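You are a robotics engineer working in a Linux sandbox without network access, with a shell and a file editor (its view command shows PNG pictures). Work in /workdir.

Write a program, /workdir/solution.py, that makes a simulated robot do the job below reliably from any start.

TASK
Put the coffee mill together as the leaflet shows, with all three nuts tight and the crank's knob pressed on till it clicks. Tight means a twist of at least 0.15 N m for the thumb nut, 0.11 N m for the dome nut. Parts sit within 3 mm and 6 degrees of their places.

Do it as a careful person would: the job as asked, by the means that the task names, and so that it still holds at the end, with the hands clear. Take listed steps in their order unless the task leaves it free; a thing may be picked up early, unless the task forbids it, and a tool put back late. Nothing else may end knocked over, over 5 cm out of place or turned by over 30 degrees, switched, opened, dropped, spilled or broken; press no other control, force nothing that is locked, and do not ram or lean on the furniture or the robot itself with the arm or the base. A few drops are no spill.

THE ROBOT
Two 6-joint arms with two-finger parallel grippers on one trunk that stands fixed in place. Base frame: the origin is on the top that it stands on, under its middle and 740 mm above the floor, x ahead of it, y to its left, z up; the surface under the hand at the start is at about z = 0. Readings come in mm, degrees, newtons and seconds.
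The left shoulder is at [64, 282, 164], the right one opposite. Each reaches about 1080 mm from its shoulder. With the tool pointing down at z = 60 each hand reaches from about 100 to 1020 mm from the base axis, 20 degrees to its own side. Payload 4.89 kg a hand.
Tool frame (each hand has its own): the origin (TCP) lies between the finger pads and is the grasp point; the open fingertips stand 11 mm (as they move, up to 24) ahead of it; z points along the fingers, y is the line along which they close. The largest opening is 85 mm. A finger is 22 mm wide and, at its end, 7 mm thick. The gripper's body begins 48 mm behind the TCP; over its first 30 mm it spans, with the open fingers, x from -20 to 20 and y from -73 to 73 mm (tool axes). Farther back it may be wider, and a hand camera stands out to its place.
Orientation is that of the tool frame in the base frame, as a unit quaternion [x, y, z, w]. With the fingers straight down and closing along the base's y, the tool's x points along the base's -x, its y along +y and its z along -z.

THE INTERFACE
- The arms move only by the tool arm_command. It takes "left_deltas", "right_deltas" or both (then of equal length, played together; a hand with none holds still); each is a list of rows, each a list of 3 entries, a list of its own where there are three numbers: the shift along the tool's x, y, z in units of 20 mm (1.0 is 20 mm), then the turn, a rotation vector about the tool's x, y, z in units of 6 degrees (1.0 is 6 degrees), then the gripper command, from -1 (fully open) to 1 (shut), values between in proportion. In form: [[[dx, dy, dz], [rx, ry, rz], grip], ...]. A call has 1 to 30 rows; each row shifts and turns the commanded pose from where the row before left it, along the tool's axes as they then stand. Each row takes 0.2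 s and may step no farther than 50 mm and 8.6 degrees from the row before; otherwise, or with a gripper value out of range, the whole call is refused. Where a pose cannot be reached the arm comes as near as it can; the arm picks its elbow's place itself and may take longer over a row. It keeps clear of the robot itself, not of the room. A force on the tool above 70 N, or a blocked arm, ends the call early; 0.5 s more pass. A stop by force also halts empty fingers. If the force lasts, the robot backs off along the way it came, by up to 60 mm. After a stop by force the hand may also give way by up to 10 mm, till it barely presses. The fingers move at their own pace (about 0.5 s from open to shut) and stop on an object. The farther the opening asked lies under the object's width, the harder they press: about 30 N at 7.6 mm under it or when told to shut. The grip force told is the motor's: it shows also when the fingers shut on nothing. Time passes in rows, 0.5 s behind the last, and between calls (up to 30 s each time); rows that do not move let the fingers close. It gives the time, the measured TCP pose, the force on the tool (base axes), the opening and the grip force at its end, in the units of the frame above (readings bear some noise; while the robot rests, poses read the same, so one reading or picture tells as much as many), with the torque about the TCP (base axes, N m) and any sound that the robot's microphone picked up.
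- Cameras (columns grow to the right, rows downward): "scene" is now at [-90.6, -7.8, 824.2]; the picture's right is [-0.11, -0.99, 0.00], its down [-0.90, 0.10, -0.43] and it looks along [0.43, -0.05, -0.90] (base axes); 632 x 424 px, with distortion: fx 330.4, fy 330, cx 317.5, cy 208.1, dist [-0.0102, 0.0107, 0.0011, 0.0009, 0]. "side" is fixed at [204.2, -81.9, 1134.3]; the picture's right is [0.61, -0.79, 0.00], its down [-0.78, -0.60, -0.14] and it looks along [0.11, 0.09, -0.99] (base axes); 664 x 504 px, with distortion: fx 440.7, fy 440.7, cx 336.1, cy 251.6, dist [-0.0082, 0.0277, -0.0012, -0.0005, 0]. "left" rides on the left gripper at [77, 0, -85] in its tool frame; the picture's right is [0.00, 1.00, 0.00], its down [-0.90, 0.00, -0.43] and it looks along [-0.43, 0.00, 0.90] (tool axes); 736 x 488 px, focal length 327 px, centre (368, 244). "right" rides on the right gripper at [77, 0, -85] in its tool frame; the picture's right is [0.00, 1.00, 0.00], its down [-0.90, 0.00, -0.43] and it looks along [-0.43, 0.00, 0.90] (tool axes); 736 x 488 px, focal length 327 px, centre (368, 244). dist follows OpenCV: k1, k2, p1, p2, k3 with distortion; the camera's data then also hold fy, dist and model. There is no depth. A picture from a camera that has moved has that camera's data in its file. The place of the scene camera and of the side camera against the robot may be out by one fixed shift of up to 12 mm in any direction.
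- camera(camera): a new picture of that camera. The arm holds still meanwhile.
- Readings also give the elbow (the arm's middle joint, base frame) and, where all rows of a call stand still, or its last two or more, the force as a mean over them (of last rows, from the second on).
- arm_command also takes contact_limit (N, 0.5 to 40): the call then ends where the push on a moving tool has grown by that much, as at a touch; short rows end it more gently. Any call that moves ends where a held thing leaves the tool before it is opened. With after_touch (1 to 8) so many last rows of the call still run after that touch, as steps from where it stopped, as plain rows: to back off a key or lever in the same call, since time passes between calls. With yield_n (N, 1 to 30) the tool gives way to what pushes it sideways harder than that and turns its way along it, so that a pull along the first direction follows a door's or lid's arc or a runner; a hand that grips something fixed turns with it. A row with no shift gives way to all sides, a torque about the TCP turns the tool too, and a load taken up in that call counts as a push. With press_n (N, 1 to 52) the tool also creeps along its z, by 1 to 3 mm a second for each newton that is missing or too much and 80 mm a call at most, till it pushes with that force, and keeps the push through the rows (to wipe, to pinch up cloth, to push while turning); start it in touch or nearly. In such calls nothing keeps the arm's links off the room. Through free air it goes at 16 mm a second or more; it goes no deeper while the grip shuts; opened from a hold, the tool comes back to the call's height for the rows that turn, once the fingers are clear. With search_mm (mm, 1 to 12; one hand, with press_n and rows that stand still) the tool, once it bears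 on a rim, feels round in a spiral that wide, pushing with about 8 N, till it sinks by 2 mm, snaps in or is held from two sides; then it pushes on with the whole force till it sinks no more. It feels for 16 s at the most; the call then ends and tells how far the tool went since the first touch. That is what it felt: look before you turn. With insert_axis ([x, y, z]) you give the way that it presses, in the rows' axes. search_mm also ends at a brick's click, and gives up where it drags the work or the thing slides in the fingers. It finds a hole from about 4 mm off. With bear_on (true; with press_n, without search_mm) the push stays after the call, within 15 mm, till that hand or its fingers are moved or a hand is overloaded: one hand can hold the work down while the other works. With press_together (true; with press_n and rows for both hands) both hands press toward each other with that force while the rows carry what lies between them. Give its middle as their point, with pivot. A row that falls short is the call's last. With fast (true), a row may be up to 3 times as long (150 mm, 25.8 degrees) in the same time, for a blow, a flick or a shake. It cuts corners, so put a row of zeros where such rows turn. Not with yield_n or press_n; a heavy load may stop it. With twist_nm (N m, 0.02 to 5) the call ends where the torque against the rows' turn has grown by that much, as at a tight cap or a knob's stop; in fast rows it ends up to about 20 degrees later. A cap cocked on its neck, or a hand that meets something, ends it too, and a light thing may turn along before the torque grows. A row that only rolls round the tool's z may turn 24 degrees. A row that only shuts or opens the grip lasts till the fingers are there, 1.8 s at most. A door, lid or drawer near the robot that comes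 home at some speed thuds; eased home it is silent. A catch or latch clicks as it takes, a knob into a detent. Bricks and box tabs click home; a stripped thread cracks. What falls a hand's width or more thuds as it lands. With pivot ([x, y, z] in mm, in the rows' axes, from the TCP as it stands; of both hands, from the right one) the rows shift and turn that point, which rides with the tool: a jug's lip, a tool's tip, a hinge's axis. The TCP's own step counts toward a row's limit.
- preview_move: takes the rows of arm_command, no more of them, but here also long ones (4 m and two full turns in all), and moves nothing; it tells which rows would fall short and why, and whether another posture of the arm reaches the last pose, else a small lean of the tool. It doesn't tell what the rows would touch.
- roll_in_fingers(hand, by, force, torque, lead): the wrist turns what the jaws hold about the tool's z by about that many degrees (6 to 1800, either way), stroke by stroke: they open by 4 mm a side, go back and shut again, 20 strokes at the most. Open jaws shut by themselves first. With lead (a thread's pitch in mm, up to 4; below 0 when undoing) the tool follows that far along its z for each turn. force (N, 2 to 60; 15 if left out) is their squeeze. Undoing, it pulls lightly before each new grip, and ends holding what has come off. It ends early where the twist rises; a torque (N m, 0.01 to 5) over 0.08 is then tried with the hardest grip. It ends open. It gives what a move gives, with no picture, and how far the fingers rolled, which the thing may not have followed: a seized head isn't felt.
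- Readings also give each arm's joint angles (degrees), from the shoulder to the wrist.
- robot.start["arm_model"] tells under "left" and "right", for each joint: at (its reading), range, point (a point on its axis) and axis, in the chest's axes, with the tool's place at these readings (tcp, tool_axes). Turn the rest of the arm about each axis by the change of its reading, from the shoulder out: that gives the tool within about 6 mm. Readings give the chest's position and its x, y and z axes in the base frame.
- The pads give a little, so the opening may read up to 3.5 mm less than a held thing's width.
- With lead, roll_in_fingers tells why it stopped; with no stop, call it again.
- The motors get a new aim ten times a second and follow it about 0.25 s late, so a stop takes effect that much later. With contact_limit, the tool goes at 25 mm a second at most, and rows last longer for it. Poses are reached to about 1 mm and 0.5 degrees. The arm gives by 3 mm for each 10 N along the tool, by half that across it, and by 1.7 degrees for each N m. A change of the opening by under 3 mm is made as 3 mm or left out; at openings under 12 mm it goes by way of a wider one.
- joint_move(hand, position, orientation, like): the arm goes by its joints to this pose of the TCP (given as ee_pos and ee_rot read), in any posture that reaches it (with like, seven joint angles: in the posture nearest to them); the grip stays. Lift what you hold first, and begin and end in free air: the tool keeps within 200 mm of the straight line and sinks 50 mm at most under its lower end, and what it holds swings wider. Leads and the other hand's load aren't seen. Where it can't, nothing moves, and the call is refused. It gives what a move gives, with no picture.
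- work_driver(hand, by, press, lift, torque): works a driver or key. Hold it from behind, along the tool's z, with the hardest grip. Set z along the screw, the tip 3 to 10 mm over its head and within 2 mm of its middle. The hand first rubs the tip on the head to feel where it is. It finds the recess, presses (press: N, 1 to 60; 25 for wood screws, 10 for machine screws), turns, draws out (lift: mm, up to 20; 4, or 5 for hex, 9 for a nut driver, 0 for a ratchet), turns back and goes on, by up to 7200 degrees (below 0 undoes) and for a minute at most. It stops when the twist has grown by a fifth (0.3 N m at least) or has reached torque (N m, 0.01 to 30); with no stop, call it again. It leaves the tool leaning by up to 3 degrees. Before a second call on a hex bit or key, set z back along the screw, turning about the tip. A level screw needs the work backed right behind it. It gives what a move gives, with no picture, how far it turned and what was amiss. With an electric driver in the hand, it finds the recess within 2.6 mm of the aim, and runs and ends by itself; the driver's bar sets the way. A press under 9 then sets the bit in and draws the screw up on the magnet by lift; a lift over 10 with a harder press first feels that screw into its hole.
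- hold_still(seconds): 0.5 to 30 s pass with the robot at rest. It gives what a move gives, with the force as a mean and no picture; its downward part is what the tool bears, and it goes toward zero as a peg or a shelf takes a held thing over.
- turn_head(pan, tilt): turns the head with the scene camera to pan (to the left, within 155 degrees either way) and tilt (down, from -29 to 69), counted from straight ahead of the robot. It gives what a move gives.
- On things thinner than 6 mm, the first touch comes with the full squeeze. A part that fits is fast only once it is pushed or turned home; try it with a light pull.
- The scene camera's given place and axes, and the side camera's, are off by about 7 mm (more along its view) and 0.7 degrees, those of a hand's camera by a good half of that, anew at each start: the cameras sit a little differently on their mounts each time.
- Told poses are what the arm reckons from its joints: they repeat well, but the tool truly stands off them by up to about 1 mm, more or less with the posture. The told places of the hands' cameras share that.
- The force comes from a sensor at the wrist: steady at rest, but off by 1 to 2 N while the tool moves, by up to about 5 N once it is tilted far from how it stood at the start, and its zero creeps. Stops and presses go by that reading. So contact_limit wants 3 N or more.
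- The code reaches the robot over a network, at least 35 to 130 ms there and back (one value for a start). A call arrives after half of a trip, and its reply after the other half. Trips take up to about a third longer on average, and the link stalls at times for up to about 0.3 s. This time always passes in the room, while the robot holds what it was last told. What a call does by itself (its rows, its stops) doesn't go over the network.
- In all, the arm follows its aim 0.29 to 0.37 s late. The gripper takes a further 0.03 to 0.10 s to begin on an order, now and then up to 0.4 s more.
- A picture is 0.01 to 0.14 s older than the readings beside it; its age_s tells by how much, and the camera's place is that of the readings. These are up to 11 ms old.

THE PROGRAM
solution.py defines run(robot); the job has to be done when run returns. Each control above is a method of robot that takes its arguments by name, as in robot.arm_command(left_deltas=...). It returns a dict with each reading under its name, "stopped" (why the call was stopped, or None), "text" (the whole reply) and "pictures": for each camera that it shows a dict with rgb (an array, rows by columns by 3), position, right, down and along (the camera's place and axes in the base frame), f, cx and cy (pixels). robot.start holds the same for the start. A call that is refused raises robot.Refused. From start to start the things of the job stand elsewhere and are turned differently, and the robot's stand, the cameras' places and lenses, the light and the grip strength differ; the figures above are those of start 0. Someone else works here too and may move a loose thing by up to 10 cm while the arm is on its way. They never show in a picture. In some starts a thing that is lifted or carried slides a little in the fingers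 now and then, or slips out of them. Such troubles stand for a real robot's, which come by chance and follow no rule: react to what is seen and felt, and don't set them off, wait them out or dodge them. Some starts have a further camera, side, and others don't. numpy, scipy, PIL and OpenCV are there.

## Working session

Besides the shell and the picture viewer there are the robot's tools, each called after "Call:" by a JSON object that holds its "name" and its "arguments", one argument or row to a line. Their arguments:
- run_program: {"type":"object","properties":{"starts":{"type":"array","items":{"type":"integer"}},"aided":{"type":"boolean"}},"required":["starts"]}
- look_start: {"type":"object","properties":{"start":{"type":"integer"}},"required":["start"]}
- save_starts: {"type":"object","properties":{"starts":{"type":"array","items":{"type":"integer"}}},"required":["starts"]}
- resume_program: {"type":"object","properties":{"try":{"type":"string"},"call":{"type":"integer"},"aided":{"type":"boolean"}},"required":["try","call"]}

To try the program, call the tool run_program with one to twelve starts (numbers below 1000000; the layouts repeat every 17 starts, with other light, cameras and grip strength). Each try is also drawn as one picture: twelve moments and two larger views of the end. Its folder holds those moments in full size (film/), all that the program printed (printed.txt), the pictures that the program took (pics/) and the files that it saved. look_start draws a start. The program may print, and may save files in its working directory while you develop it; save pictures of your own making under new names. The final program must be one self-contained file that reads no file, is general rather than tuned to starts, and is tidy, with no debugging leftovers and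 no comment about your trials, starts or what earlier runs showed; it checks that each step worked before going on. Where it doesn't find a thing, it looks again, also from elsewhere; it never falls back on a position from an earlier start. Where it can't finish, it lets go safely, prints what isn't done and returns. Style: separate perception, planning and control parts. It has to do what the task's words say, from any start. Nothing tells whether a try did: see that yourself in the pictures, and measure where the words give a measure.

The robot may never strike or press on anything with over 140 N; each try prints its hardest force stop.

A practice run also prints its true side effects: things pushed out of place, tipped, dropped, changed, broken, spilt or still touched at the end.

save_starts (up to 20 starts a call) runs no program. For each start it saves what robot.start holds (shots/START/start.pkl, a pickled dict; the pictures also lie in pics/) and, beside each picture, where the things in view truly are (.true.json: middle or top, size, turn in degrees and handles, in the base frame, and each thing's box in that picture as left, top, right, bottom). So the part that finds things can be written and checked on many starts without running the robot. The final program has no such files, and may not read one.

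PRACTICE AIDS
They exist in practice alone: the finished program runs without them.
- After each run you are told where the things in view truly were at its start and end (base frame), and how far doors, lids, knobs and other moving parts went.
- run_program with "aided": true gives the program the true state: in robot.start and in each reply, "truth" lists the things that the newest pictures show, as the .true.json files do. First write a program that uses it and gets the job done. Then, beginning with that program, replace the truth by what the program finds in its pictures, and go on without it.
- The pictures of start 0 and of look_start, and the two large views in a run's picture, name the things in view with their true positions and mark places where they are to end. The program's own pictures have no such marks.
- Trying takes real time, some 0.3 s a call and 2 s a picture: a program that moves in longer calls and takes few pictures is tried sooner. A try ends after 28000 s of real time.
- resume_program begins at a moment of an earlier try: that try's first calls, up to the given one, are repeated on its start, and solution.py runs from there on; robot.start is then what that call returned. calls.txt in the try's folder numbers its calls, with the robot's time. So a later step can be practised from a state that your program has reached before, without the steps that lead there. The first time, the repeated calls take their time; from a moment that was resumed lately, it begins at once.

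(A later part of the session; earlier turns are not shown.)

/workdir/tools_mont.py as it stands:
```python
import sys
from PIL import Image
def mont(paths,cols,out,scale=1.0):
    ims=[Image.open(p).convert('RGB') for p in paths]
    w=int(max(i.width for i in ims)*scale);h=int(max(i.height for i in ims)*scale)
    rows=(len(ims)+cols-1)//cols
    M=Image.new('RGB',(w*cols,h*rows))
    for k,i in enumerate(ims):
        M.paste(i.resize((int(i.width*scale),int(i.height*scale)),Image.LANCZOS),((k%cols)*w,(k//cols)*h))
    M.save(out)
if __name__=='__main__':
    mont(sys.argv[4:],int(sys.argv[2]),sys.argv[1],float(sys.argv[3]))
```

```bash
cd /workdir; cat > solution.py <<'E'
import numpy as np, cv2, pickle
from scipy.spatial.transform import Rotation as Rot

def down(yaw=0.0, pitch=0.0):
    R0=np.diag([-1.,1.,-1.])
    return Rot.from_euler('z',yaw,degrees=True).as_matrix()@Rot.from_euler('y',-pitch,degrees=True).as_matrix()@R0

class A:
    def __init__(s,robot):
        s.r=robot; s.last=robot.start; s.grip={'left':-1,'right':-1}
    def pose(s,h):
        return np.array(s.last[h+'_ee_pos'],float), Rot.from_quat(s.last[h+'_ee_rot']).as_matrix()
    def go(s,h,p,R,**kw):
        p0,R0=s.pose(h)
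        rv=Rot.from_matrix(R0.T@R).as_rotvec()
        n=int(max(1,np.ceil(np.linalg.norm(p-p0)/40),np.ceil(np.degrees(np.linalg.norm(rv))/8)))
        rows=[];Rc=R0
        for i in range(n):
            rows.append([list(Rc.T@(p-p0)/n/20),list(np.degrees(rv)/n/6),s.grip[h]])
            Rc=Rc@Rot.from_rotvec(rv/n).as_matrix()
        for i in range(0,n,30):
            s.last=s.r.arm_command(**{h+'_deltas':rows[i:i+30]},**kw)
        p1,R1=s.pose(h)
        print(h,'err',np.round(p1-p,2),np.round(np.degrees(Rot.from_matrix(R.T@R1).as_rotvec()),2),s.last['stopped'],list(s.last.get('pictures',{})),s.last['time_s'])
    def look(s,h,target,dist,yaw,pitch):
        R=down(yaw,pitch)
        along=R@np.array([-0.43,0,0.903])
        p=np.array(target)-dist*along-R@np.array([77,0,-85.])
        s.go(h,p,R)
        return s.r.camera(camera=h)

def run(robot):
    a=A(robot)
    a.go('left',np.array([400,350,400.]),down())
    print(a.last['text'])
    for y in (-120,10,140):
        r=a.look('right',[540,y,150],200,0,25)
    print(r['text'])
    for y in (140,10,-120):
        r=a.look('right',[500,y,80],200,0,20)
E
```

```text
(no output)
```

Call:
{"name": "run_program", "arguments": {
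  "starts": [7]
}}

```text
start 7: the program ran to its end; ended at 11 s after 13 calls; force stops 0; side effects: none; picture: runs/003_start7/film.png
truly, at the start (base frame, mm): coffee mill case middle [259.0, -37.0, 74.0], turned -81.0 degrees; grounds drawer middle [462.0, 380.0, 23.0], turned 65.0 degrees; burr shaft middle [194.0, -274.0, 10.0], turned 94.0 degrees; ring burr middle [118.0, -32.0, 10.0], turned -25.0 degrees; copper hopper middle [219.0, 137.0, 20.0], turned -171.0 degrees; mill bridge middle [422.0, 197.0, 5.0], turned -95.0 degrees; nylon bush middle [305.0, 95.0, 5.0], turned 106.0 degrees; setting wheel middle [268.0, -306.0, 4.0], turned -108.0 degrees; mill crank middle [229.0, 286.0, 13.0], turned 120.0 degrees; thumb nut middle [265.0, 390.0, 7.0], turned -38.0 degrees; thumb nut middle [28.0, 91.0, 7.0], turned 107.0 degrees; dome nut middle [184.0, -229.0, 10.0], turned -141.0 degrees; crank knob middle [394.0, -93.0, 15.0], turned 5.0 degrees; mill leaflet middle [562.0, 34.0, 133.0], turned -90.0 degrees; spacer sleeve middle [395.0, 535.0, 22.0], turned 90.0 degrees
truly, at the end (base frame, mm): coffee mill case middle [259.0, -37.0, 74.0], turned -81.0 degrees; grounds drawer middle [462.0, 380.0, 23.0], turned 65.0 degrees; burr shaft middle [194.0, -274.0, 10.0], turned 94.0 degrees; ring burr middle [118.0, -32.0, 10.0], turned -25.0 degrees; copper hopper middle [219.0, 137.0, 20.0], turned -171.0 degrees; mill bridge middle [422.0, 197.0, 5.0], turned -95.0 degrees; nylon bush middle [305.0, 95.0, 5.0], turned 106.0 degrees; setting wheel middle [268.0, -306.0, 4.0], turned -108.0 degrees; mill crank middle [229.0, 286.0, 13.0], turned 120.0 degrees; thumb nut middle [265.0, 390.0, 7.0], turned -38.0 degrees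; thumb nut middle [28.0, 91.0, 7.0], turned 107.0 degrees; dome nut middle [184.0, -229.0, 10.0], turned -141.0 degrees; crank knob middle [394.0, -93.0, 15.0], turned 5.0 degrees; mill leaflet middle [562.0, 34.0, 133.0], turned -90.0 degrees; espresso coffee pod middle [295.0, 483.0, 22.0], turned -64.0 degrees; spacer sleeve middle [395.0, 535.0, 22.0], turned 90.0 degrees
left err [-0.3  0.4 -0.7] [ 0.   -0.11  0.  ] None [] 2.1
time_s: 2.1
left_ee_pos: [399.7, 350.4, 399.3]
left_ee_rot: [0.0, 1.0, 0.0, 0.001]
left_contact_force: [0.8, -0.3, -0.4]
left_moment: [0.05, 0.09, 0.01]
left_finger_gap: 85.2
left_grasp_force: 0.0
left_joint angles: [-11.2, -22.6, 0.0, 100.1, 77.6, 90.0, -11.1]
left_elbow: [-99.0, 382.0, 556.1]
right_ee_pos: [538.1, -155.9, 322.6]
right_ee_rot: [0.0, 1.0, 0.0, -0.001]
right_contact_force: [-0.2, 0.5, 0.3]
right_moment: [-0.07, -0.03, 0.0]
right_finger_gap: 85.2
right_grasp_force: 0.0
right_joint angles: [14.7, 5.2, 0.0, 88.2, 93.3, 90.0, 14.7]
right_elbow: [95.0, -404.0, 586.9]
left joints allow a turn about the tool's z of: [160.0, -180.0]
chest position: [0.1, 0.2, 164.0]
chest axes: [[1.0, 0.0001, 0.0], [-0.0001, 1.0, 0.0], [0.0, 0.0, 1.0]]
head pan, tilt: [4.6, 63.8]
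right err [ 0.06 -0.3   0.46] [-0.22 -0.07  0.05] None [] 3.5
right err [ 0.06  0.   -1.24] [0.25 0.04 0.06] None [] 5.1
right err [-0.74  0.6  -0.14] [0.25 0.04 0.06] None [] 6.6
taken
right err [ 0.05 -0.7  -0.06] [-0.23 -0.04  0.04] None [] 7.7
right err [ 0.95 -0.4   0.14] [-0.15 -0.17 -0.21] None [] 9.3
right err [0.15 1.1  0.54] [ 0.11  0.19 -0.02] None [] 10.8
```

```bash
cd /workdir; ls -R runs/003_start7; cat runs/003_start7/calls.txt | cut -c1-300; python3 - <<'E'
from PIL import Image
import glob
fs=sorted(glob.glob('runs/003_start7/pics/*right.png'))[1:]
ims=[Image.open(f).rotate(180) for f in fs]
for i,im in enumerate(ims): im.save(f'v/l{i}.png')
E
python3 tools_mont.py v/a.png 2 1.3 v/l{0,5,1,4,2,3}.png
```

```text
runs/003_start7:
calls.txt
film
film.png
pics
printed.txt
solution.py

runs/003_start7/film:
00_0s.png
01_0s.png
02_5s.png
03_5s.png
04_5s.png
05_5s.png
06_11s.png
07_11s.png
08_11s.png
09_11s.png
10_11s.png
11_11s.png

runs/003_start7/pics:
000_left.json
000_left.png
000_right.json
000_right.png
000_scene.json
000_scene.png
000_side.json
000_side.png
003_right.json
003_right.png
006_right.json
006_right.png
008_right.json
008_right.png
010_right.json
010_right.png
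012_right.json
012_right.png
015_right.json
015_right.png
1 2.1 s arm_command
2 3.5 s arm_command
3 3.6 s camera
4 5.1 s arm_command
5 5.1 s camera
6 6.6 s arm_command
7 6.7 s camera
8 7.7 s arm_command
9 7.8 s camera
10 9.3 s arm_command
11 9.3 s camera
12 10.8 s arm_command
13 10.9 s camera
```

View /workdir/v/a.png

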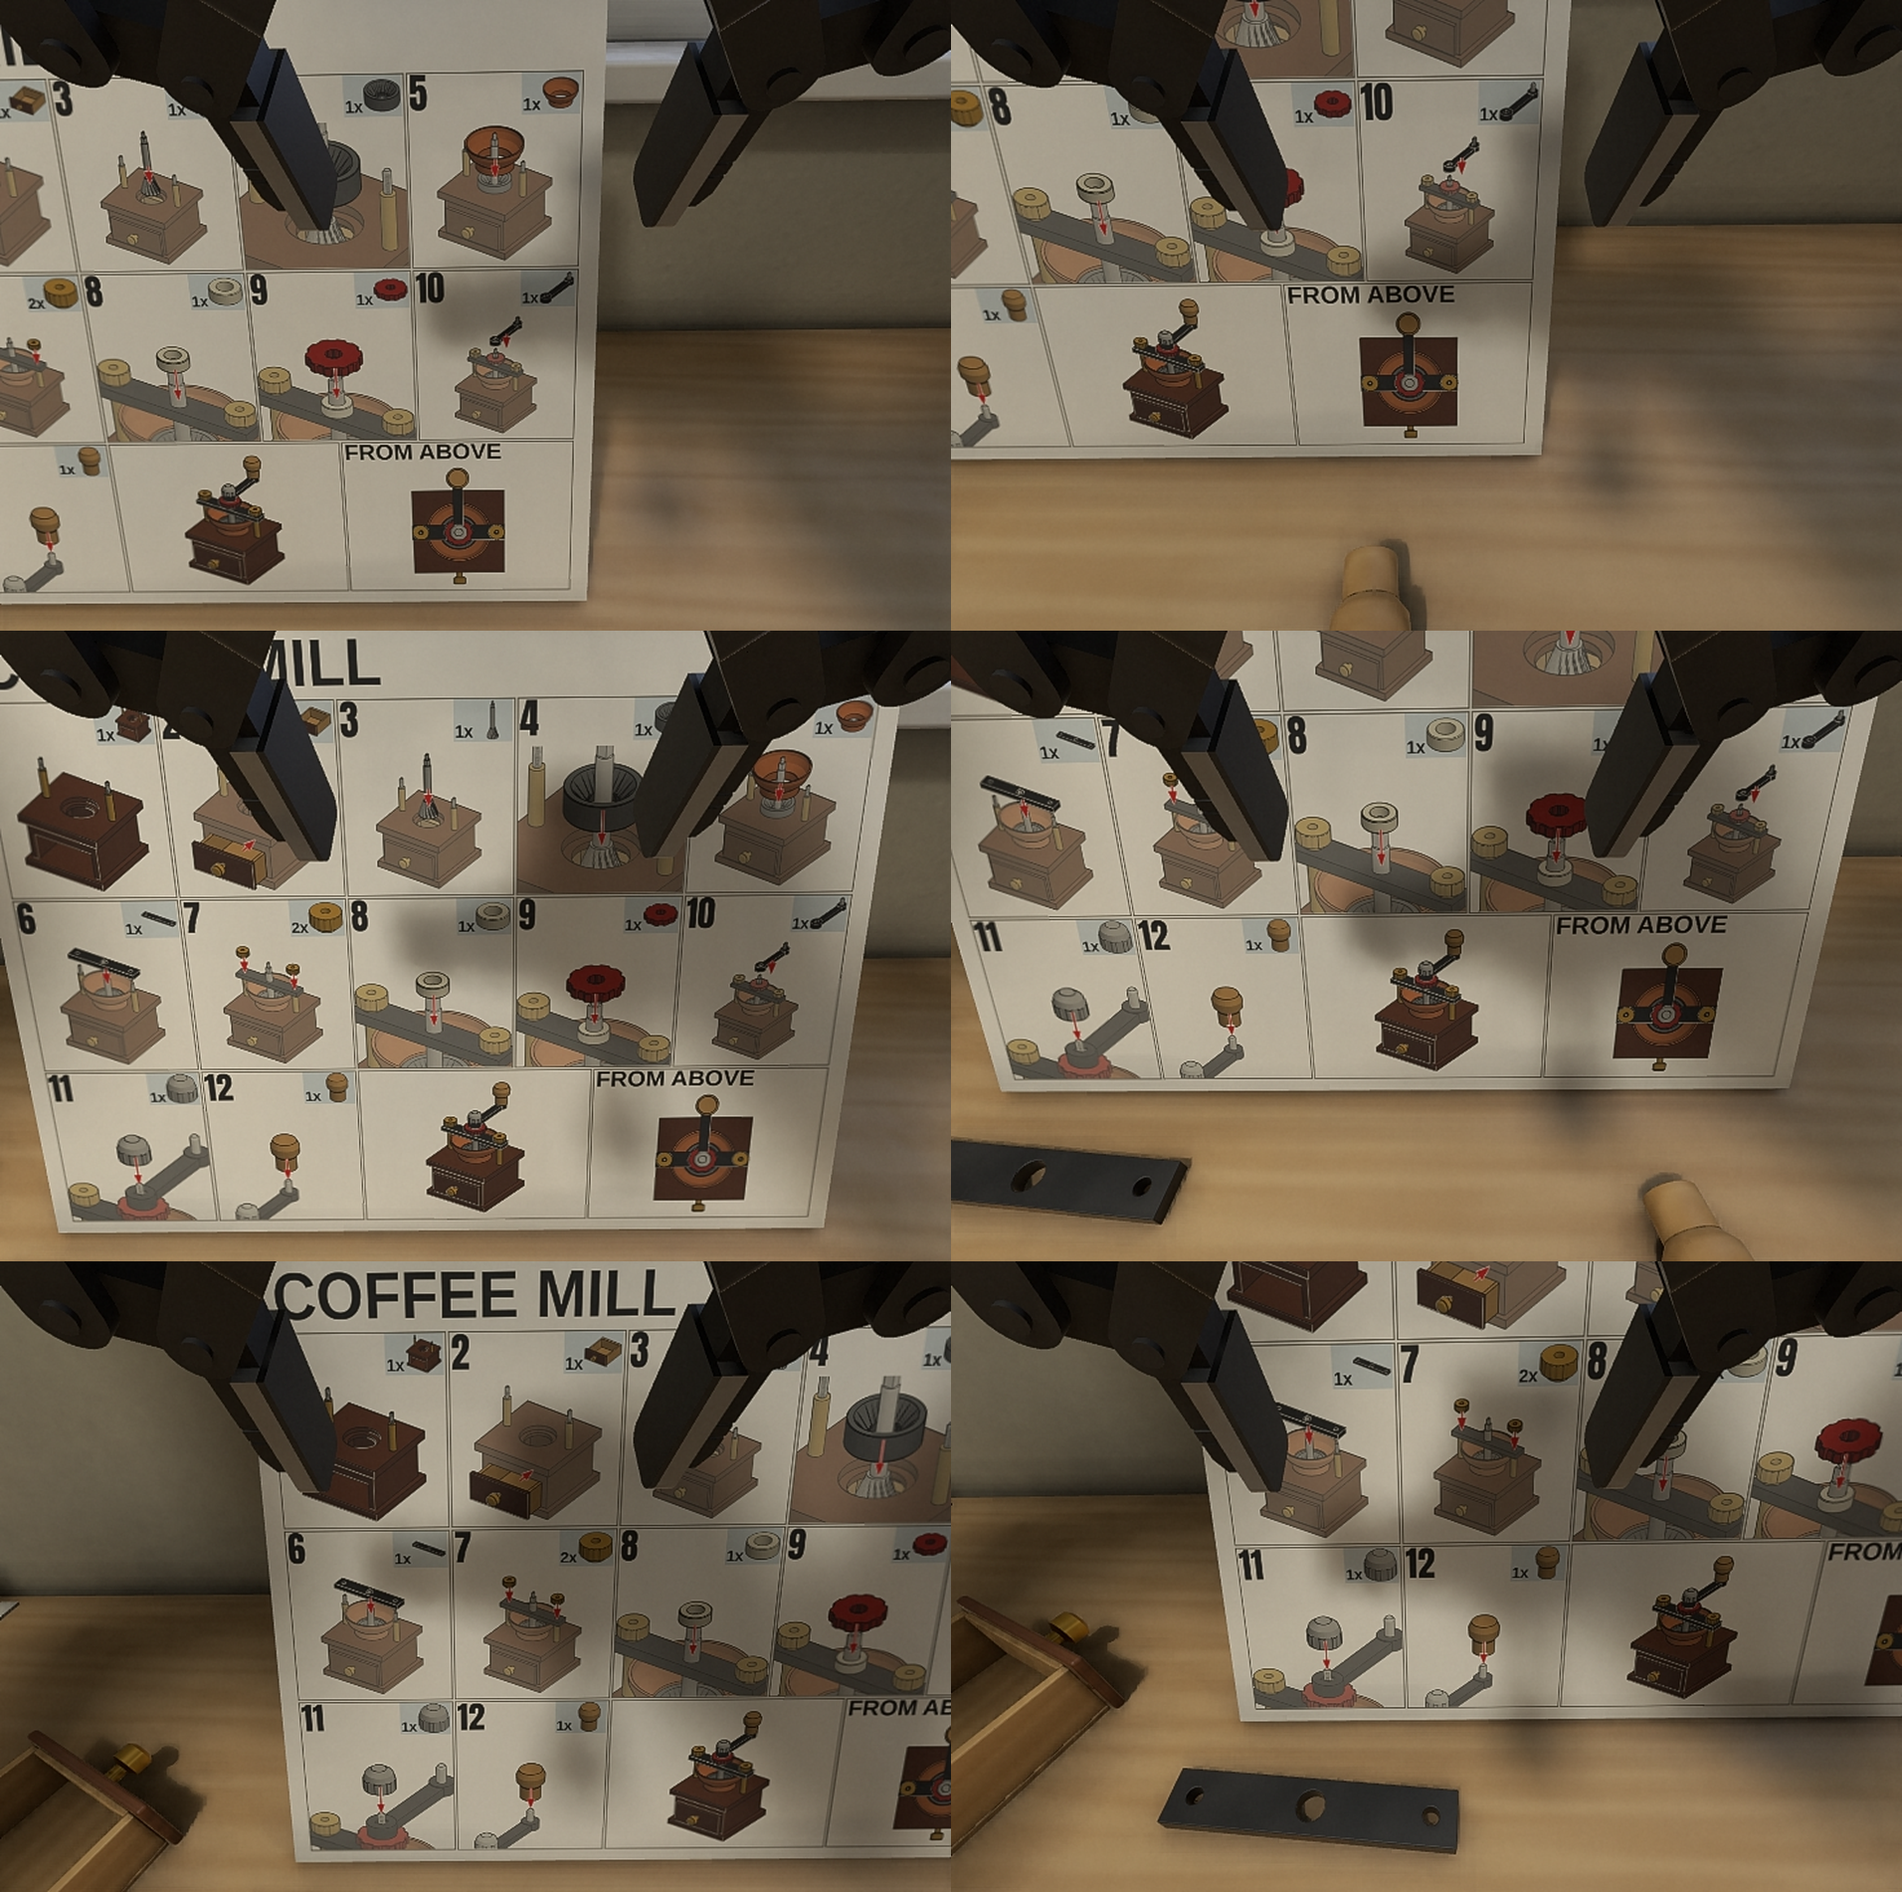

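```bash
cd /workdir; python3 - <<'E'
s=open('solution.py').read()
i=s.index('def run(robot)')
s=s[:i]+'''
def run(robot):
    a=A(robot)
    T=robot.start['truth']
    print(T)
    things=T['things'] if isinstance(T,dict) else T
    a.go('left',np.array([350,450,350.]),down())
    a.go('right',np.array([350,-450,350.]),down())
    for t in things:
        n=t['name']
        if 'leaflet' in n or 'pod' in n or 'sleeve' in n: continue
        c=np.array(t['centre']); h='left' if c[1]>0 else 'right'
        d=max(115,t['size'][2]*1.2+90, t['size'][0]*1.3)
        p,R=a.pose(h); a.go(h,np.array([p[0],p[1],250]),R)
        a.go(h,np.array([c[0],c[1],250]),down())
        for yaw,pitch in ((0,-15),(0,20),(-70 if h=='right' else 70,20)):
            r=a.look(h,c,d,yaw,pitch)
            print('PIC',n,yaw,pitch)
        p,R=a.pose(h); a.go(h,np.array([p[0],p[1],250]),R)
        a.go(h,np.array([350,450 if h=='left' else -450,300.]),down())
'''
open('solution.py','w').write(s)
E
```

```text
(no output)
```

Call:
{"name": "run_program", "arguments": {
  "starts": [5],
  "aided": true
}}

```text
start 5: the program ran to its end; ended at 196 s after 132 calls; force stops 0; side effects: none; picture: runs/004_start5/film.png
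truly, at the start (base frame, mm): coffee mill case middle [346.0, -7.0, 74.0], turned 57.0 degrees; grounds drawer middle [81.0, 187.0, 23.0], turned 47.0 degrees; burr shaft middle [399.0, -381.0, 58.0], turned -173.0 degrees; ring burr middle [234.0, -341.0, 10.0], turned -92.0 degrees; copper hopper middle [386.0, -177.0, 20.0], turned -77.0 degrees; mill bridge middle [496.0, 263.0, 5.0], turned 63.0 degrees; nylon bush middle [374.0, 123.0, 5.0], turned 12.0 degrees; setting wheel middle [198.0, -75.0, 4.0], turned -136.0 degrees; mill crank middle [321.0, 233.0, 13.0], turned 74.0 degrees; thumb nut middle [472.0, 49.0, 7.0], turned 27.0 degrees; thumb nut middle [223.0, 10.0, 7.0], turned 89.0 degrees; dome nut middle [224.0, -160.0, 10.0], turned 116.0 degrees; crank knob middle [478.0, -320.0, 15.0], turned 117.0 degrees; mill leaflet middle [619.0, -90.0, 133.0], turned -90.0 degrees
truly, at the end (base frame, mm): coffee mill case middle [415.0, -112.0, 74.0], turned 43.0 degrees; grounds drawer middle [81.0, 187.0, 23.0], turned 47.0 degrees; burr shaft middle [399.0, -381.0, 58.0], turned -173.0 degrees; ring burr middle [234.0, -341.0, 10.0], turned -92.0 degrees; copper hopper middle [392.0, -236.0, 20.0], turned -94.0 degrees; mill bridge middle [496.0, 263.0, 5.0], turned 63.0 degrees; nylon bush middle [374.0, 123.0, 5.0], turned 12.0 degrees; setting wheel middle [198.0, -75.0, 4.0], turned -136.0 degrees; mill crank middle [321.0, 233.0, 13.0], turned 74.0 degrees; thumb nut middle [472.0, 49.0, 7.0], turned 27.0 degrees; thumb nut middle [223.0, 10.0, 7.0], turned 89.0 degrees; dome nut middle [224.0, -160.0, 10.0], turned 116.0 degrees; crank knob middle [478.0, -320.0, 15.0], turned 117.0 degrees; espresso coffee pod middle [345.0, 465.0, 22.0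], turned -81.0 degrees; espresso coffee pod middle [345.0, 383.0, 22.0], turned -64.0 degrees; espresso coffee pod middle [260.0, 465.0, 22.0], turned -115.0 degrees
  0.15 -0.03] None [] 115.8
right err [-0.9  0.4 -0.7] [-0.34 -0.11  0.  ] None [] 118.6
left err [0.5 0.2 0.3] [-0.    0.11  0.11] None [] 119.8
left err [-1.2 -0.5 -0.8] [ 0.   -0.34  0.23] None [] 122.0
left err [0.19 0.3  0.32] [ 0.13  0.29 -0.1 ] None [] 123.9
PIC mill crank 0 -15
left err [-0.26 -0.5   0.06] [ 0.04 -0.15  0.23] None [] 125.9
PIC mill crank 0 20
left err [-0.07  0.17 -0.24] [-0.08 -0.   -0.14] None [] 128.6
PIC mill crank 70 20
left err [-0.5 -0.1  0. ] [ 0.17 -0.04  0.06] None [] 130.5
left err [0.1 0.  0.1] [ 0.    0.23 -0.11] None [] 133.2
left err [0.1 0.5 0.4] [-0.11 -0.   -0.23] None [] 134.4
left err [-1.7 -0.3 -0.2] [ 0.   -0.23  0.23] None [] 138.3
left err [0.21 0.3  0.63] [-0.04 -0.18  0.34] None [] 140.3
PIC thumb nut 0 -15
left err [ 0.16 -0.1   2.47] [-0.02  1.   -0.11] None [] 142.2
PIC thumb nut 0 20
left err [-1.05 -1.57  1.07] [0.9  1.76 0.31] None [] 144.9
PIC thumb nut 70 20
left err [-1.2 -6.7 -4.6] [-0.5  -2.12 -0.75] None [] 147.9
left err [-0.7  0.1 -0.8] [ 0.34 -0.34  0.23] None [] 150.8
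left err [ 1.1  0.  -0.1] [-0.11  0.23 -0.11] None [] 152.0
left err [-1.  -0.3 -0.9] [-0.46  0.    0.11] None [] 155.2
left err [ 0.31 -0.8  -0.07] [ 0.34 -0.18  0.04] None [] 157.2
PIC thumb nut 0 -15
left err [ 0.46 -0.5   0.67] [ 0.   -0.04  0.  ] None [] 159.1
PIC thumb nut 0 20
left err [ 0.35  0.53 -0.13] [ 0.13  0.13 -0.02] None [] 161.8
PIC thumb nut 70 20
left err [ 0.2 -1.   0.3] [-0.04  0.1   0.17] None [] 163.9
left err [-1.6  0.7  1.2] [ 0.11  0.   -0.34] None [] 167.1
right err [ 0.  -0.1  0. ] [0. 0. 0.] None [] 168.3
right err [-0.3  0.2  0.3] [ 0.34 -0.23  0.11] None [] 170.7
right err [-1.19  0.8   0.03] [-0.34  0.29 -0.04] None [] 172.6
PIC dome nut 0 -15
right err [ 0.66  0.7  -0.03] [-0.23  0.08  0.04] None [] 174.5
PIC dome nut 0 20
right err [ 0.25 -0.53 -0.03] [ 0.1  -0.07 -0.28] None [] 177.2
PIC dome nut -70 20
right err [-1.3  0.4 -0.2] [-0.17 -0.13  0.35] None [] 179.4
right err [0.8 0.1 0.5] [ 0.    0.11 -0.11] None [] 182.1
right err [0.4 0.5 0.2] [0. 0. 0.] None [] 183.3
right err [ 0.2  0.5 -0.2] [ 0.23  0.23 -0.11] None [] 185.1
right err [ 0.82  0.8  -0.35] [ 0.01 -0.18 -0.11] None [] 187.0
PIC crank knob 0 -15
right err [-0.14 -0.4   0.65] [-0.23 -0.04  0.04] None [] 188.9
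PIC crank knob 0 20
right err [ 0.04 -0.45 -0.05] [-0.05 -0.03  0.33] None [] 191.7
PIC crank knob -70 20
right err [-0.2  0.3 -0.6] [-0.2  -0.03 -0.22] None [] 193.6
right err [0.7 1.  0.7] [0.   0.34 0.  ] None [] 196.3
```

```bash
cd /workdir; head -c 1500 runs/004_start5/printed.txt; grep PIC runs/004_start5/printed.txt | awk 'NR%3==1'; python3 - <<'E'
from PIL import Image
import glob
fs=sorted(f for f in glob.glob('runs/004_start5/pics/*.png') if '/000_' not in f)
print(len(fs))
ims=[Image.open(f).rotate(180) for f in fs]
for i,im in enumerate(ims):
    im.save(f'v/f{i}.png')
    im.crop((368-130,244-110,368+130,244+110)).resize((624,528),Image.LANCZOS).save(f'v/c{i}.png')
E
python3 tools_mont.py v/a.png 3 0.85 v/f{0,1,2,3,4,5,6,7,8}.png; python3 tools_mont.py v/b.png 3 1 v/c{9,10,11,12,13,14,15,16,17}.png
```

```text
[{'name': 'coffee mill case', 'centre': [346.0, -7.0, 74.0], 'size': [132.0, 132.0, 148.0], 'yaw': 57.0, 'tilt': 0, 'foot_top_z': [0.0, 148.0]}, {'name': 'grounds drawer', 'centre': [81.0, 187.0, 23.0], 'size': [104.0, 132.0, 45.0], 'yaw': 47.0, 'tilt': 0, 'foot_top_z': [0.0, 45.0]}, {'name': 'burr shaft', 'centre': [399.0, -381.0, 58.0], 'size': [34.0, 34.0, 117.0], 'yaw': -173.0, 'tilt': 0, 'foot_top_z': [0.0, 117.0]}, {'name': 'ring burr', 'centre': [234.0, -341.0, 10.0], 'size': [54.0, 54.0, 20.0], 'yaw': -92.0, 'tilt': 0, 'foot_top_z': [0.0, 20.0]}, {'name': 'copper hopper', 'centre': [386.0, -177.0, 20.0], 'size': [94.0, 92.0, 40.0], 'yaw': -77.0, 'tilt': 0, 'foot_top_z': [0.0, 40.0]}, {'name': 'mill bridge', 'centre': [496.0, 263.0, 5.0], 'size': [134.0, 24.0, 9.0], 'yaw': 63.0, 'tilt': 0, 'foot_top_z': [0.0, 9.0]}, {'name': 'nylon bush', 'centre': [374.0, 123.0, 5.0], 'size': [24.0, 24.0, 9.0], 'yaw': 12.0, 'tilt': 0, 'foot_top_z': [0.0, 9.0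]}, {'name': 'setting wheel', 'centre': [198.0, -75.0, 4.0], 'size': [42.0, 40.0, 8.0], 'yaw': -136.0, 'tilt': 0, 'foot_top_z': [0.0, 8.0]}, {'name': 'mill crank', 'centre': [321.0, 233.0, 13.0], 'size': [107.0, 24.0, 26.0], 'yaw': 74.0, 'tilt': 0, 'foot_top_z': [0.0, 26.0]}, {'name': 'thumb nut', 'centre': [472.0, 49.0, 7.0], 'size': [24.0, 24.0, 14.0], 'yaw': 27.0, 'tilt': 0, 'foot_top_z': [0.0, 14.0]}, {'name': 'thumb nut', 'centre': [223.0, 10.0, 7.0], 'size': [24.0, 24.0, 14.0], 'yaw': 89.0, 'tilt': 0, 'foot_top_z': [0.0, 14.0PIC coffee mill case 0 -15
PIC grounds drawer 0 -15
PIC burr shaft 0 -15
PIC ring burr 0 -15
PIC copper hopper 0 -15
PIC mill bridge 0 -15
PIC nylon bush 0 -15
PIC setting wheel 0 -15
PIC mill crank 0 -15
PIC thumb nut 0 -15
PIC thumb nut 0 -15
PIC dome nut 0 -15
PIC crank knob 0 -15
39
```

View /workdir/v/a.png

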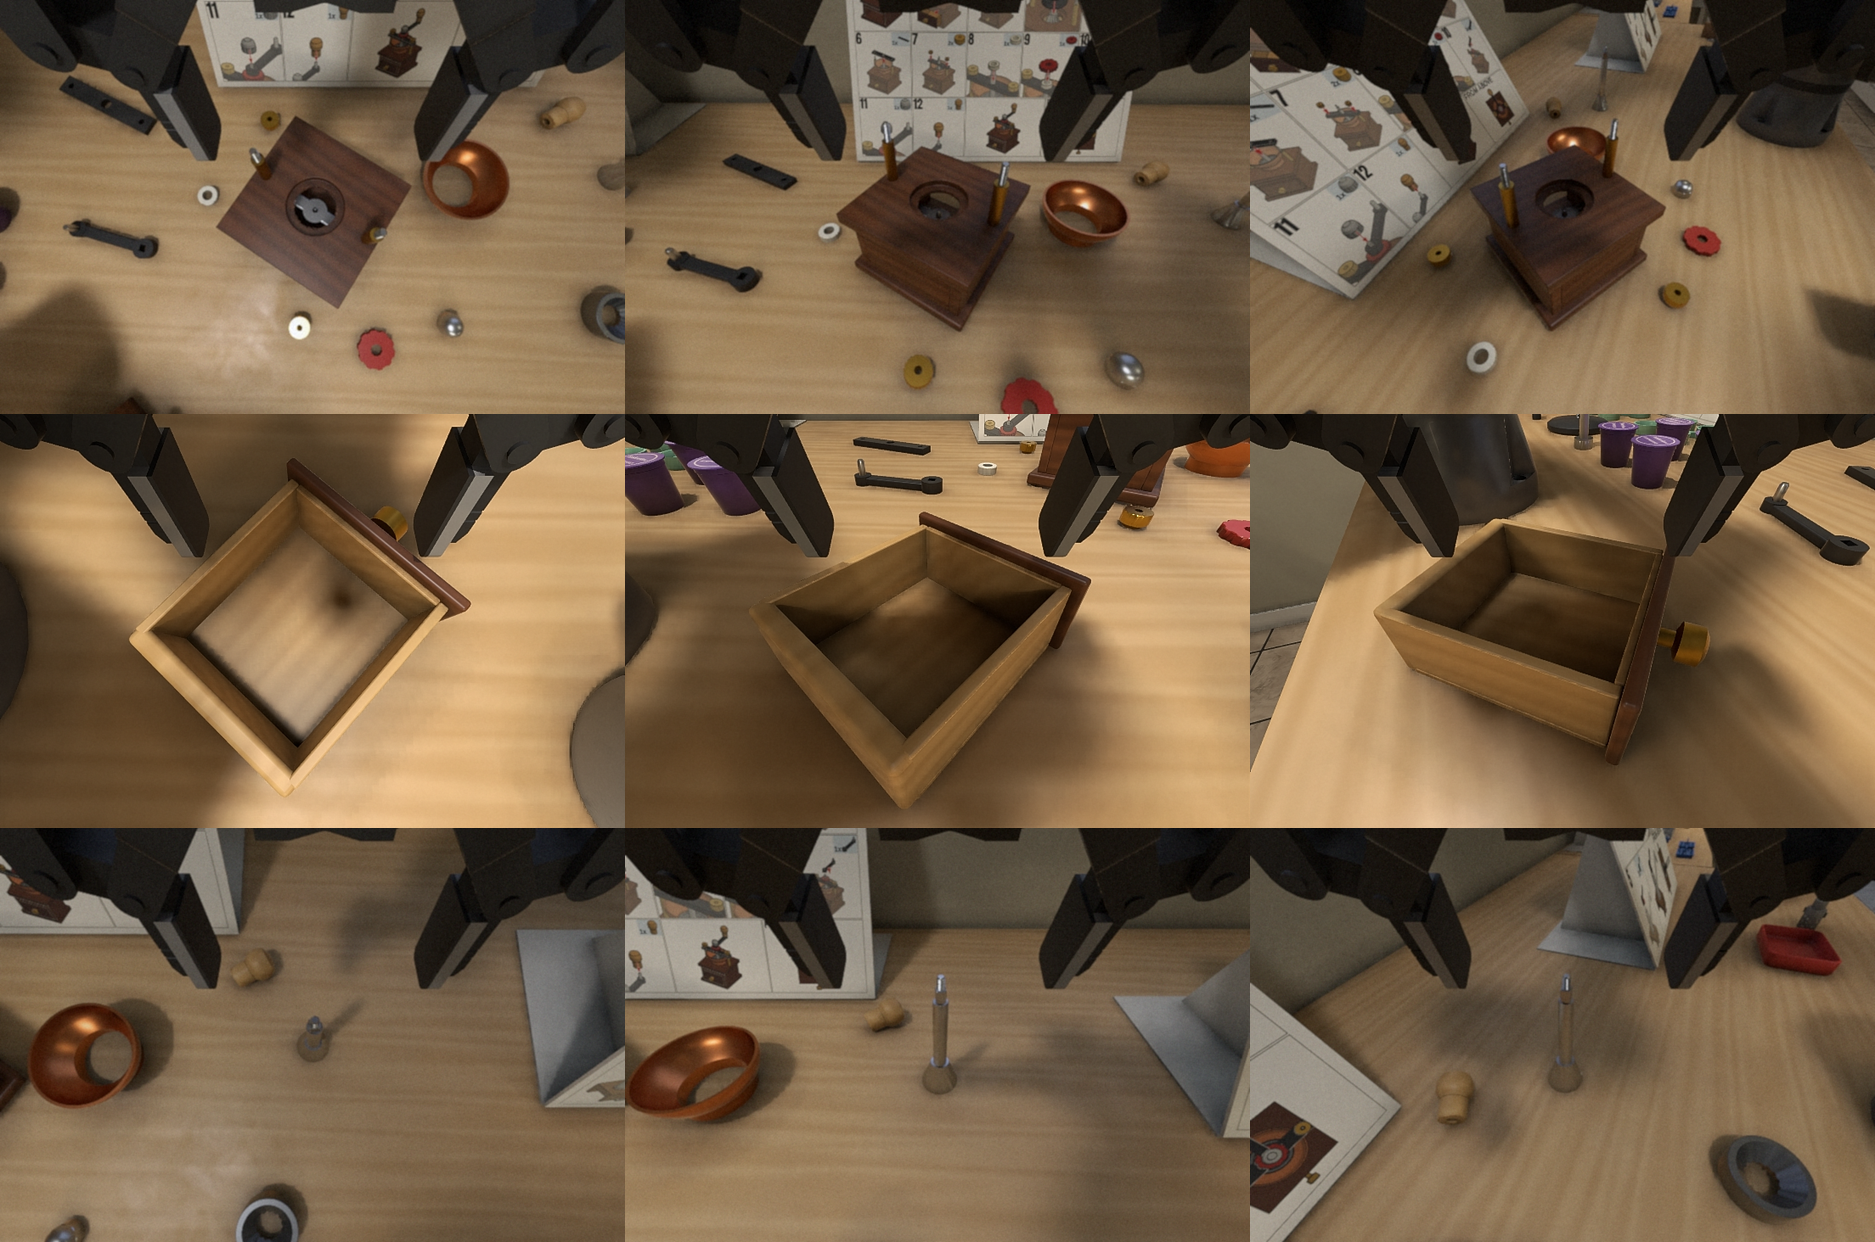

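View /workdir/v/b.png

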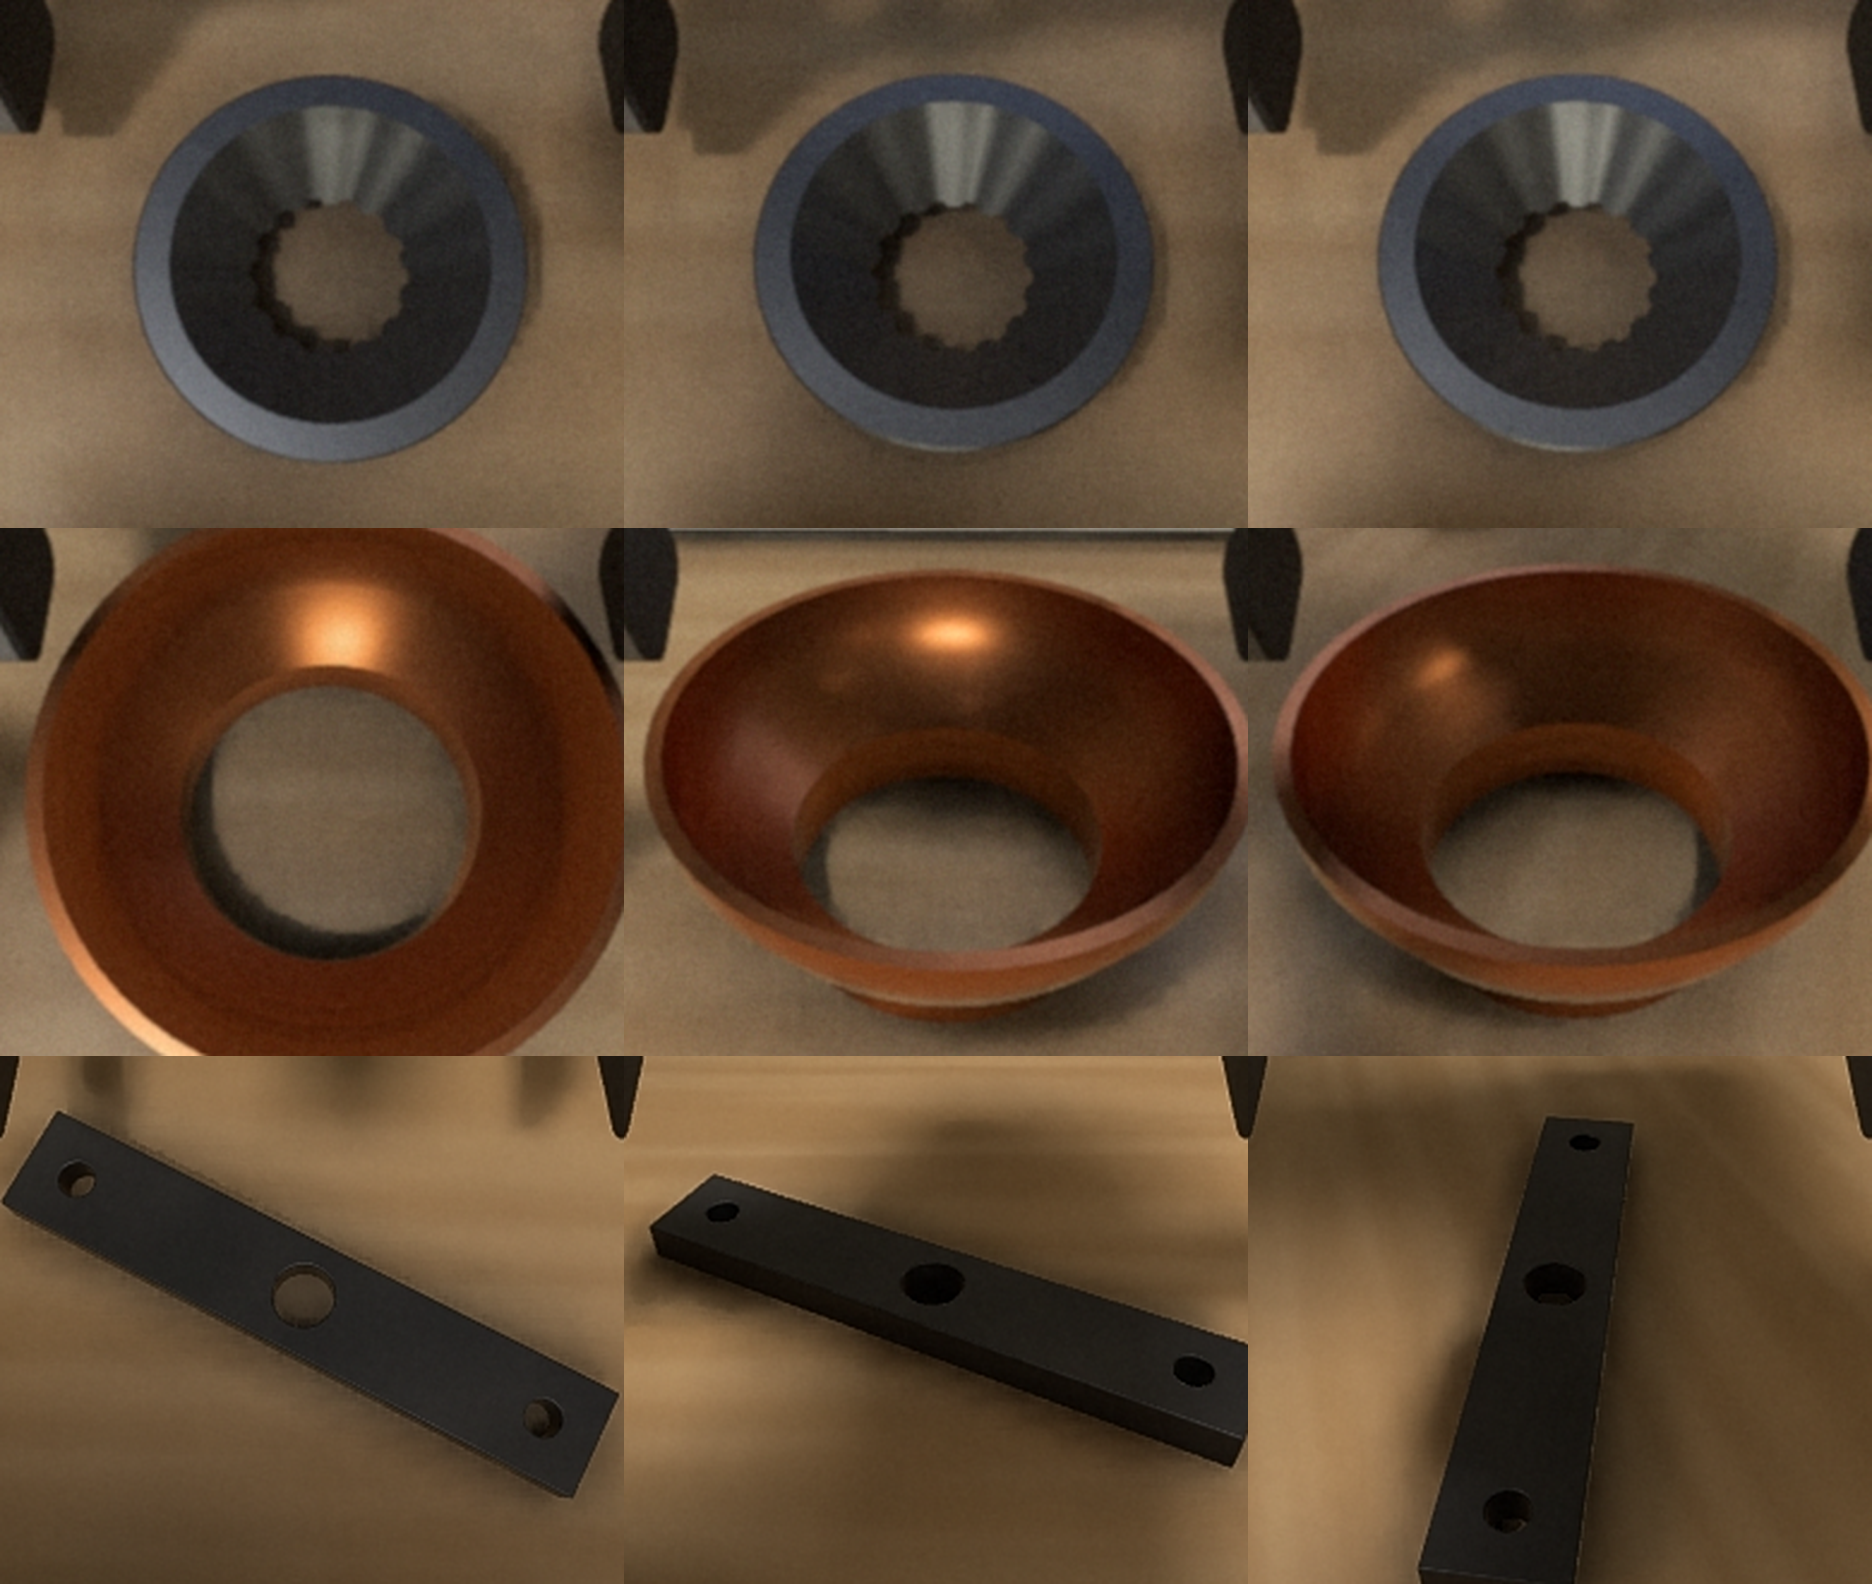

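```bash
cd /workdir; python3 - <<'E'
from PIL import Image
for i in range(18,39):
    im=Image.open(f'v/f{i}.png')
    w=130 if i in (24,25,26) else 80
    im.crop((368-w,244-w*3//4,368+w,244+w*3//4)).resize((480,360),Image.LANCZOS).save(f'v/c{i}.png')
E
python3 tools_mont.py v/b.png 4 1 v/c{18,19,21,22,24,25,26,30,31,33,34,35,36,37,38,28}.png
```

```text
(no output)
```

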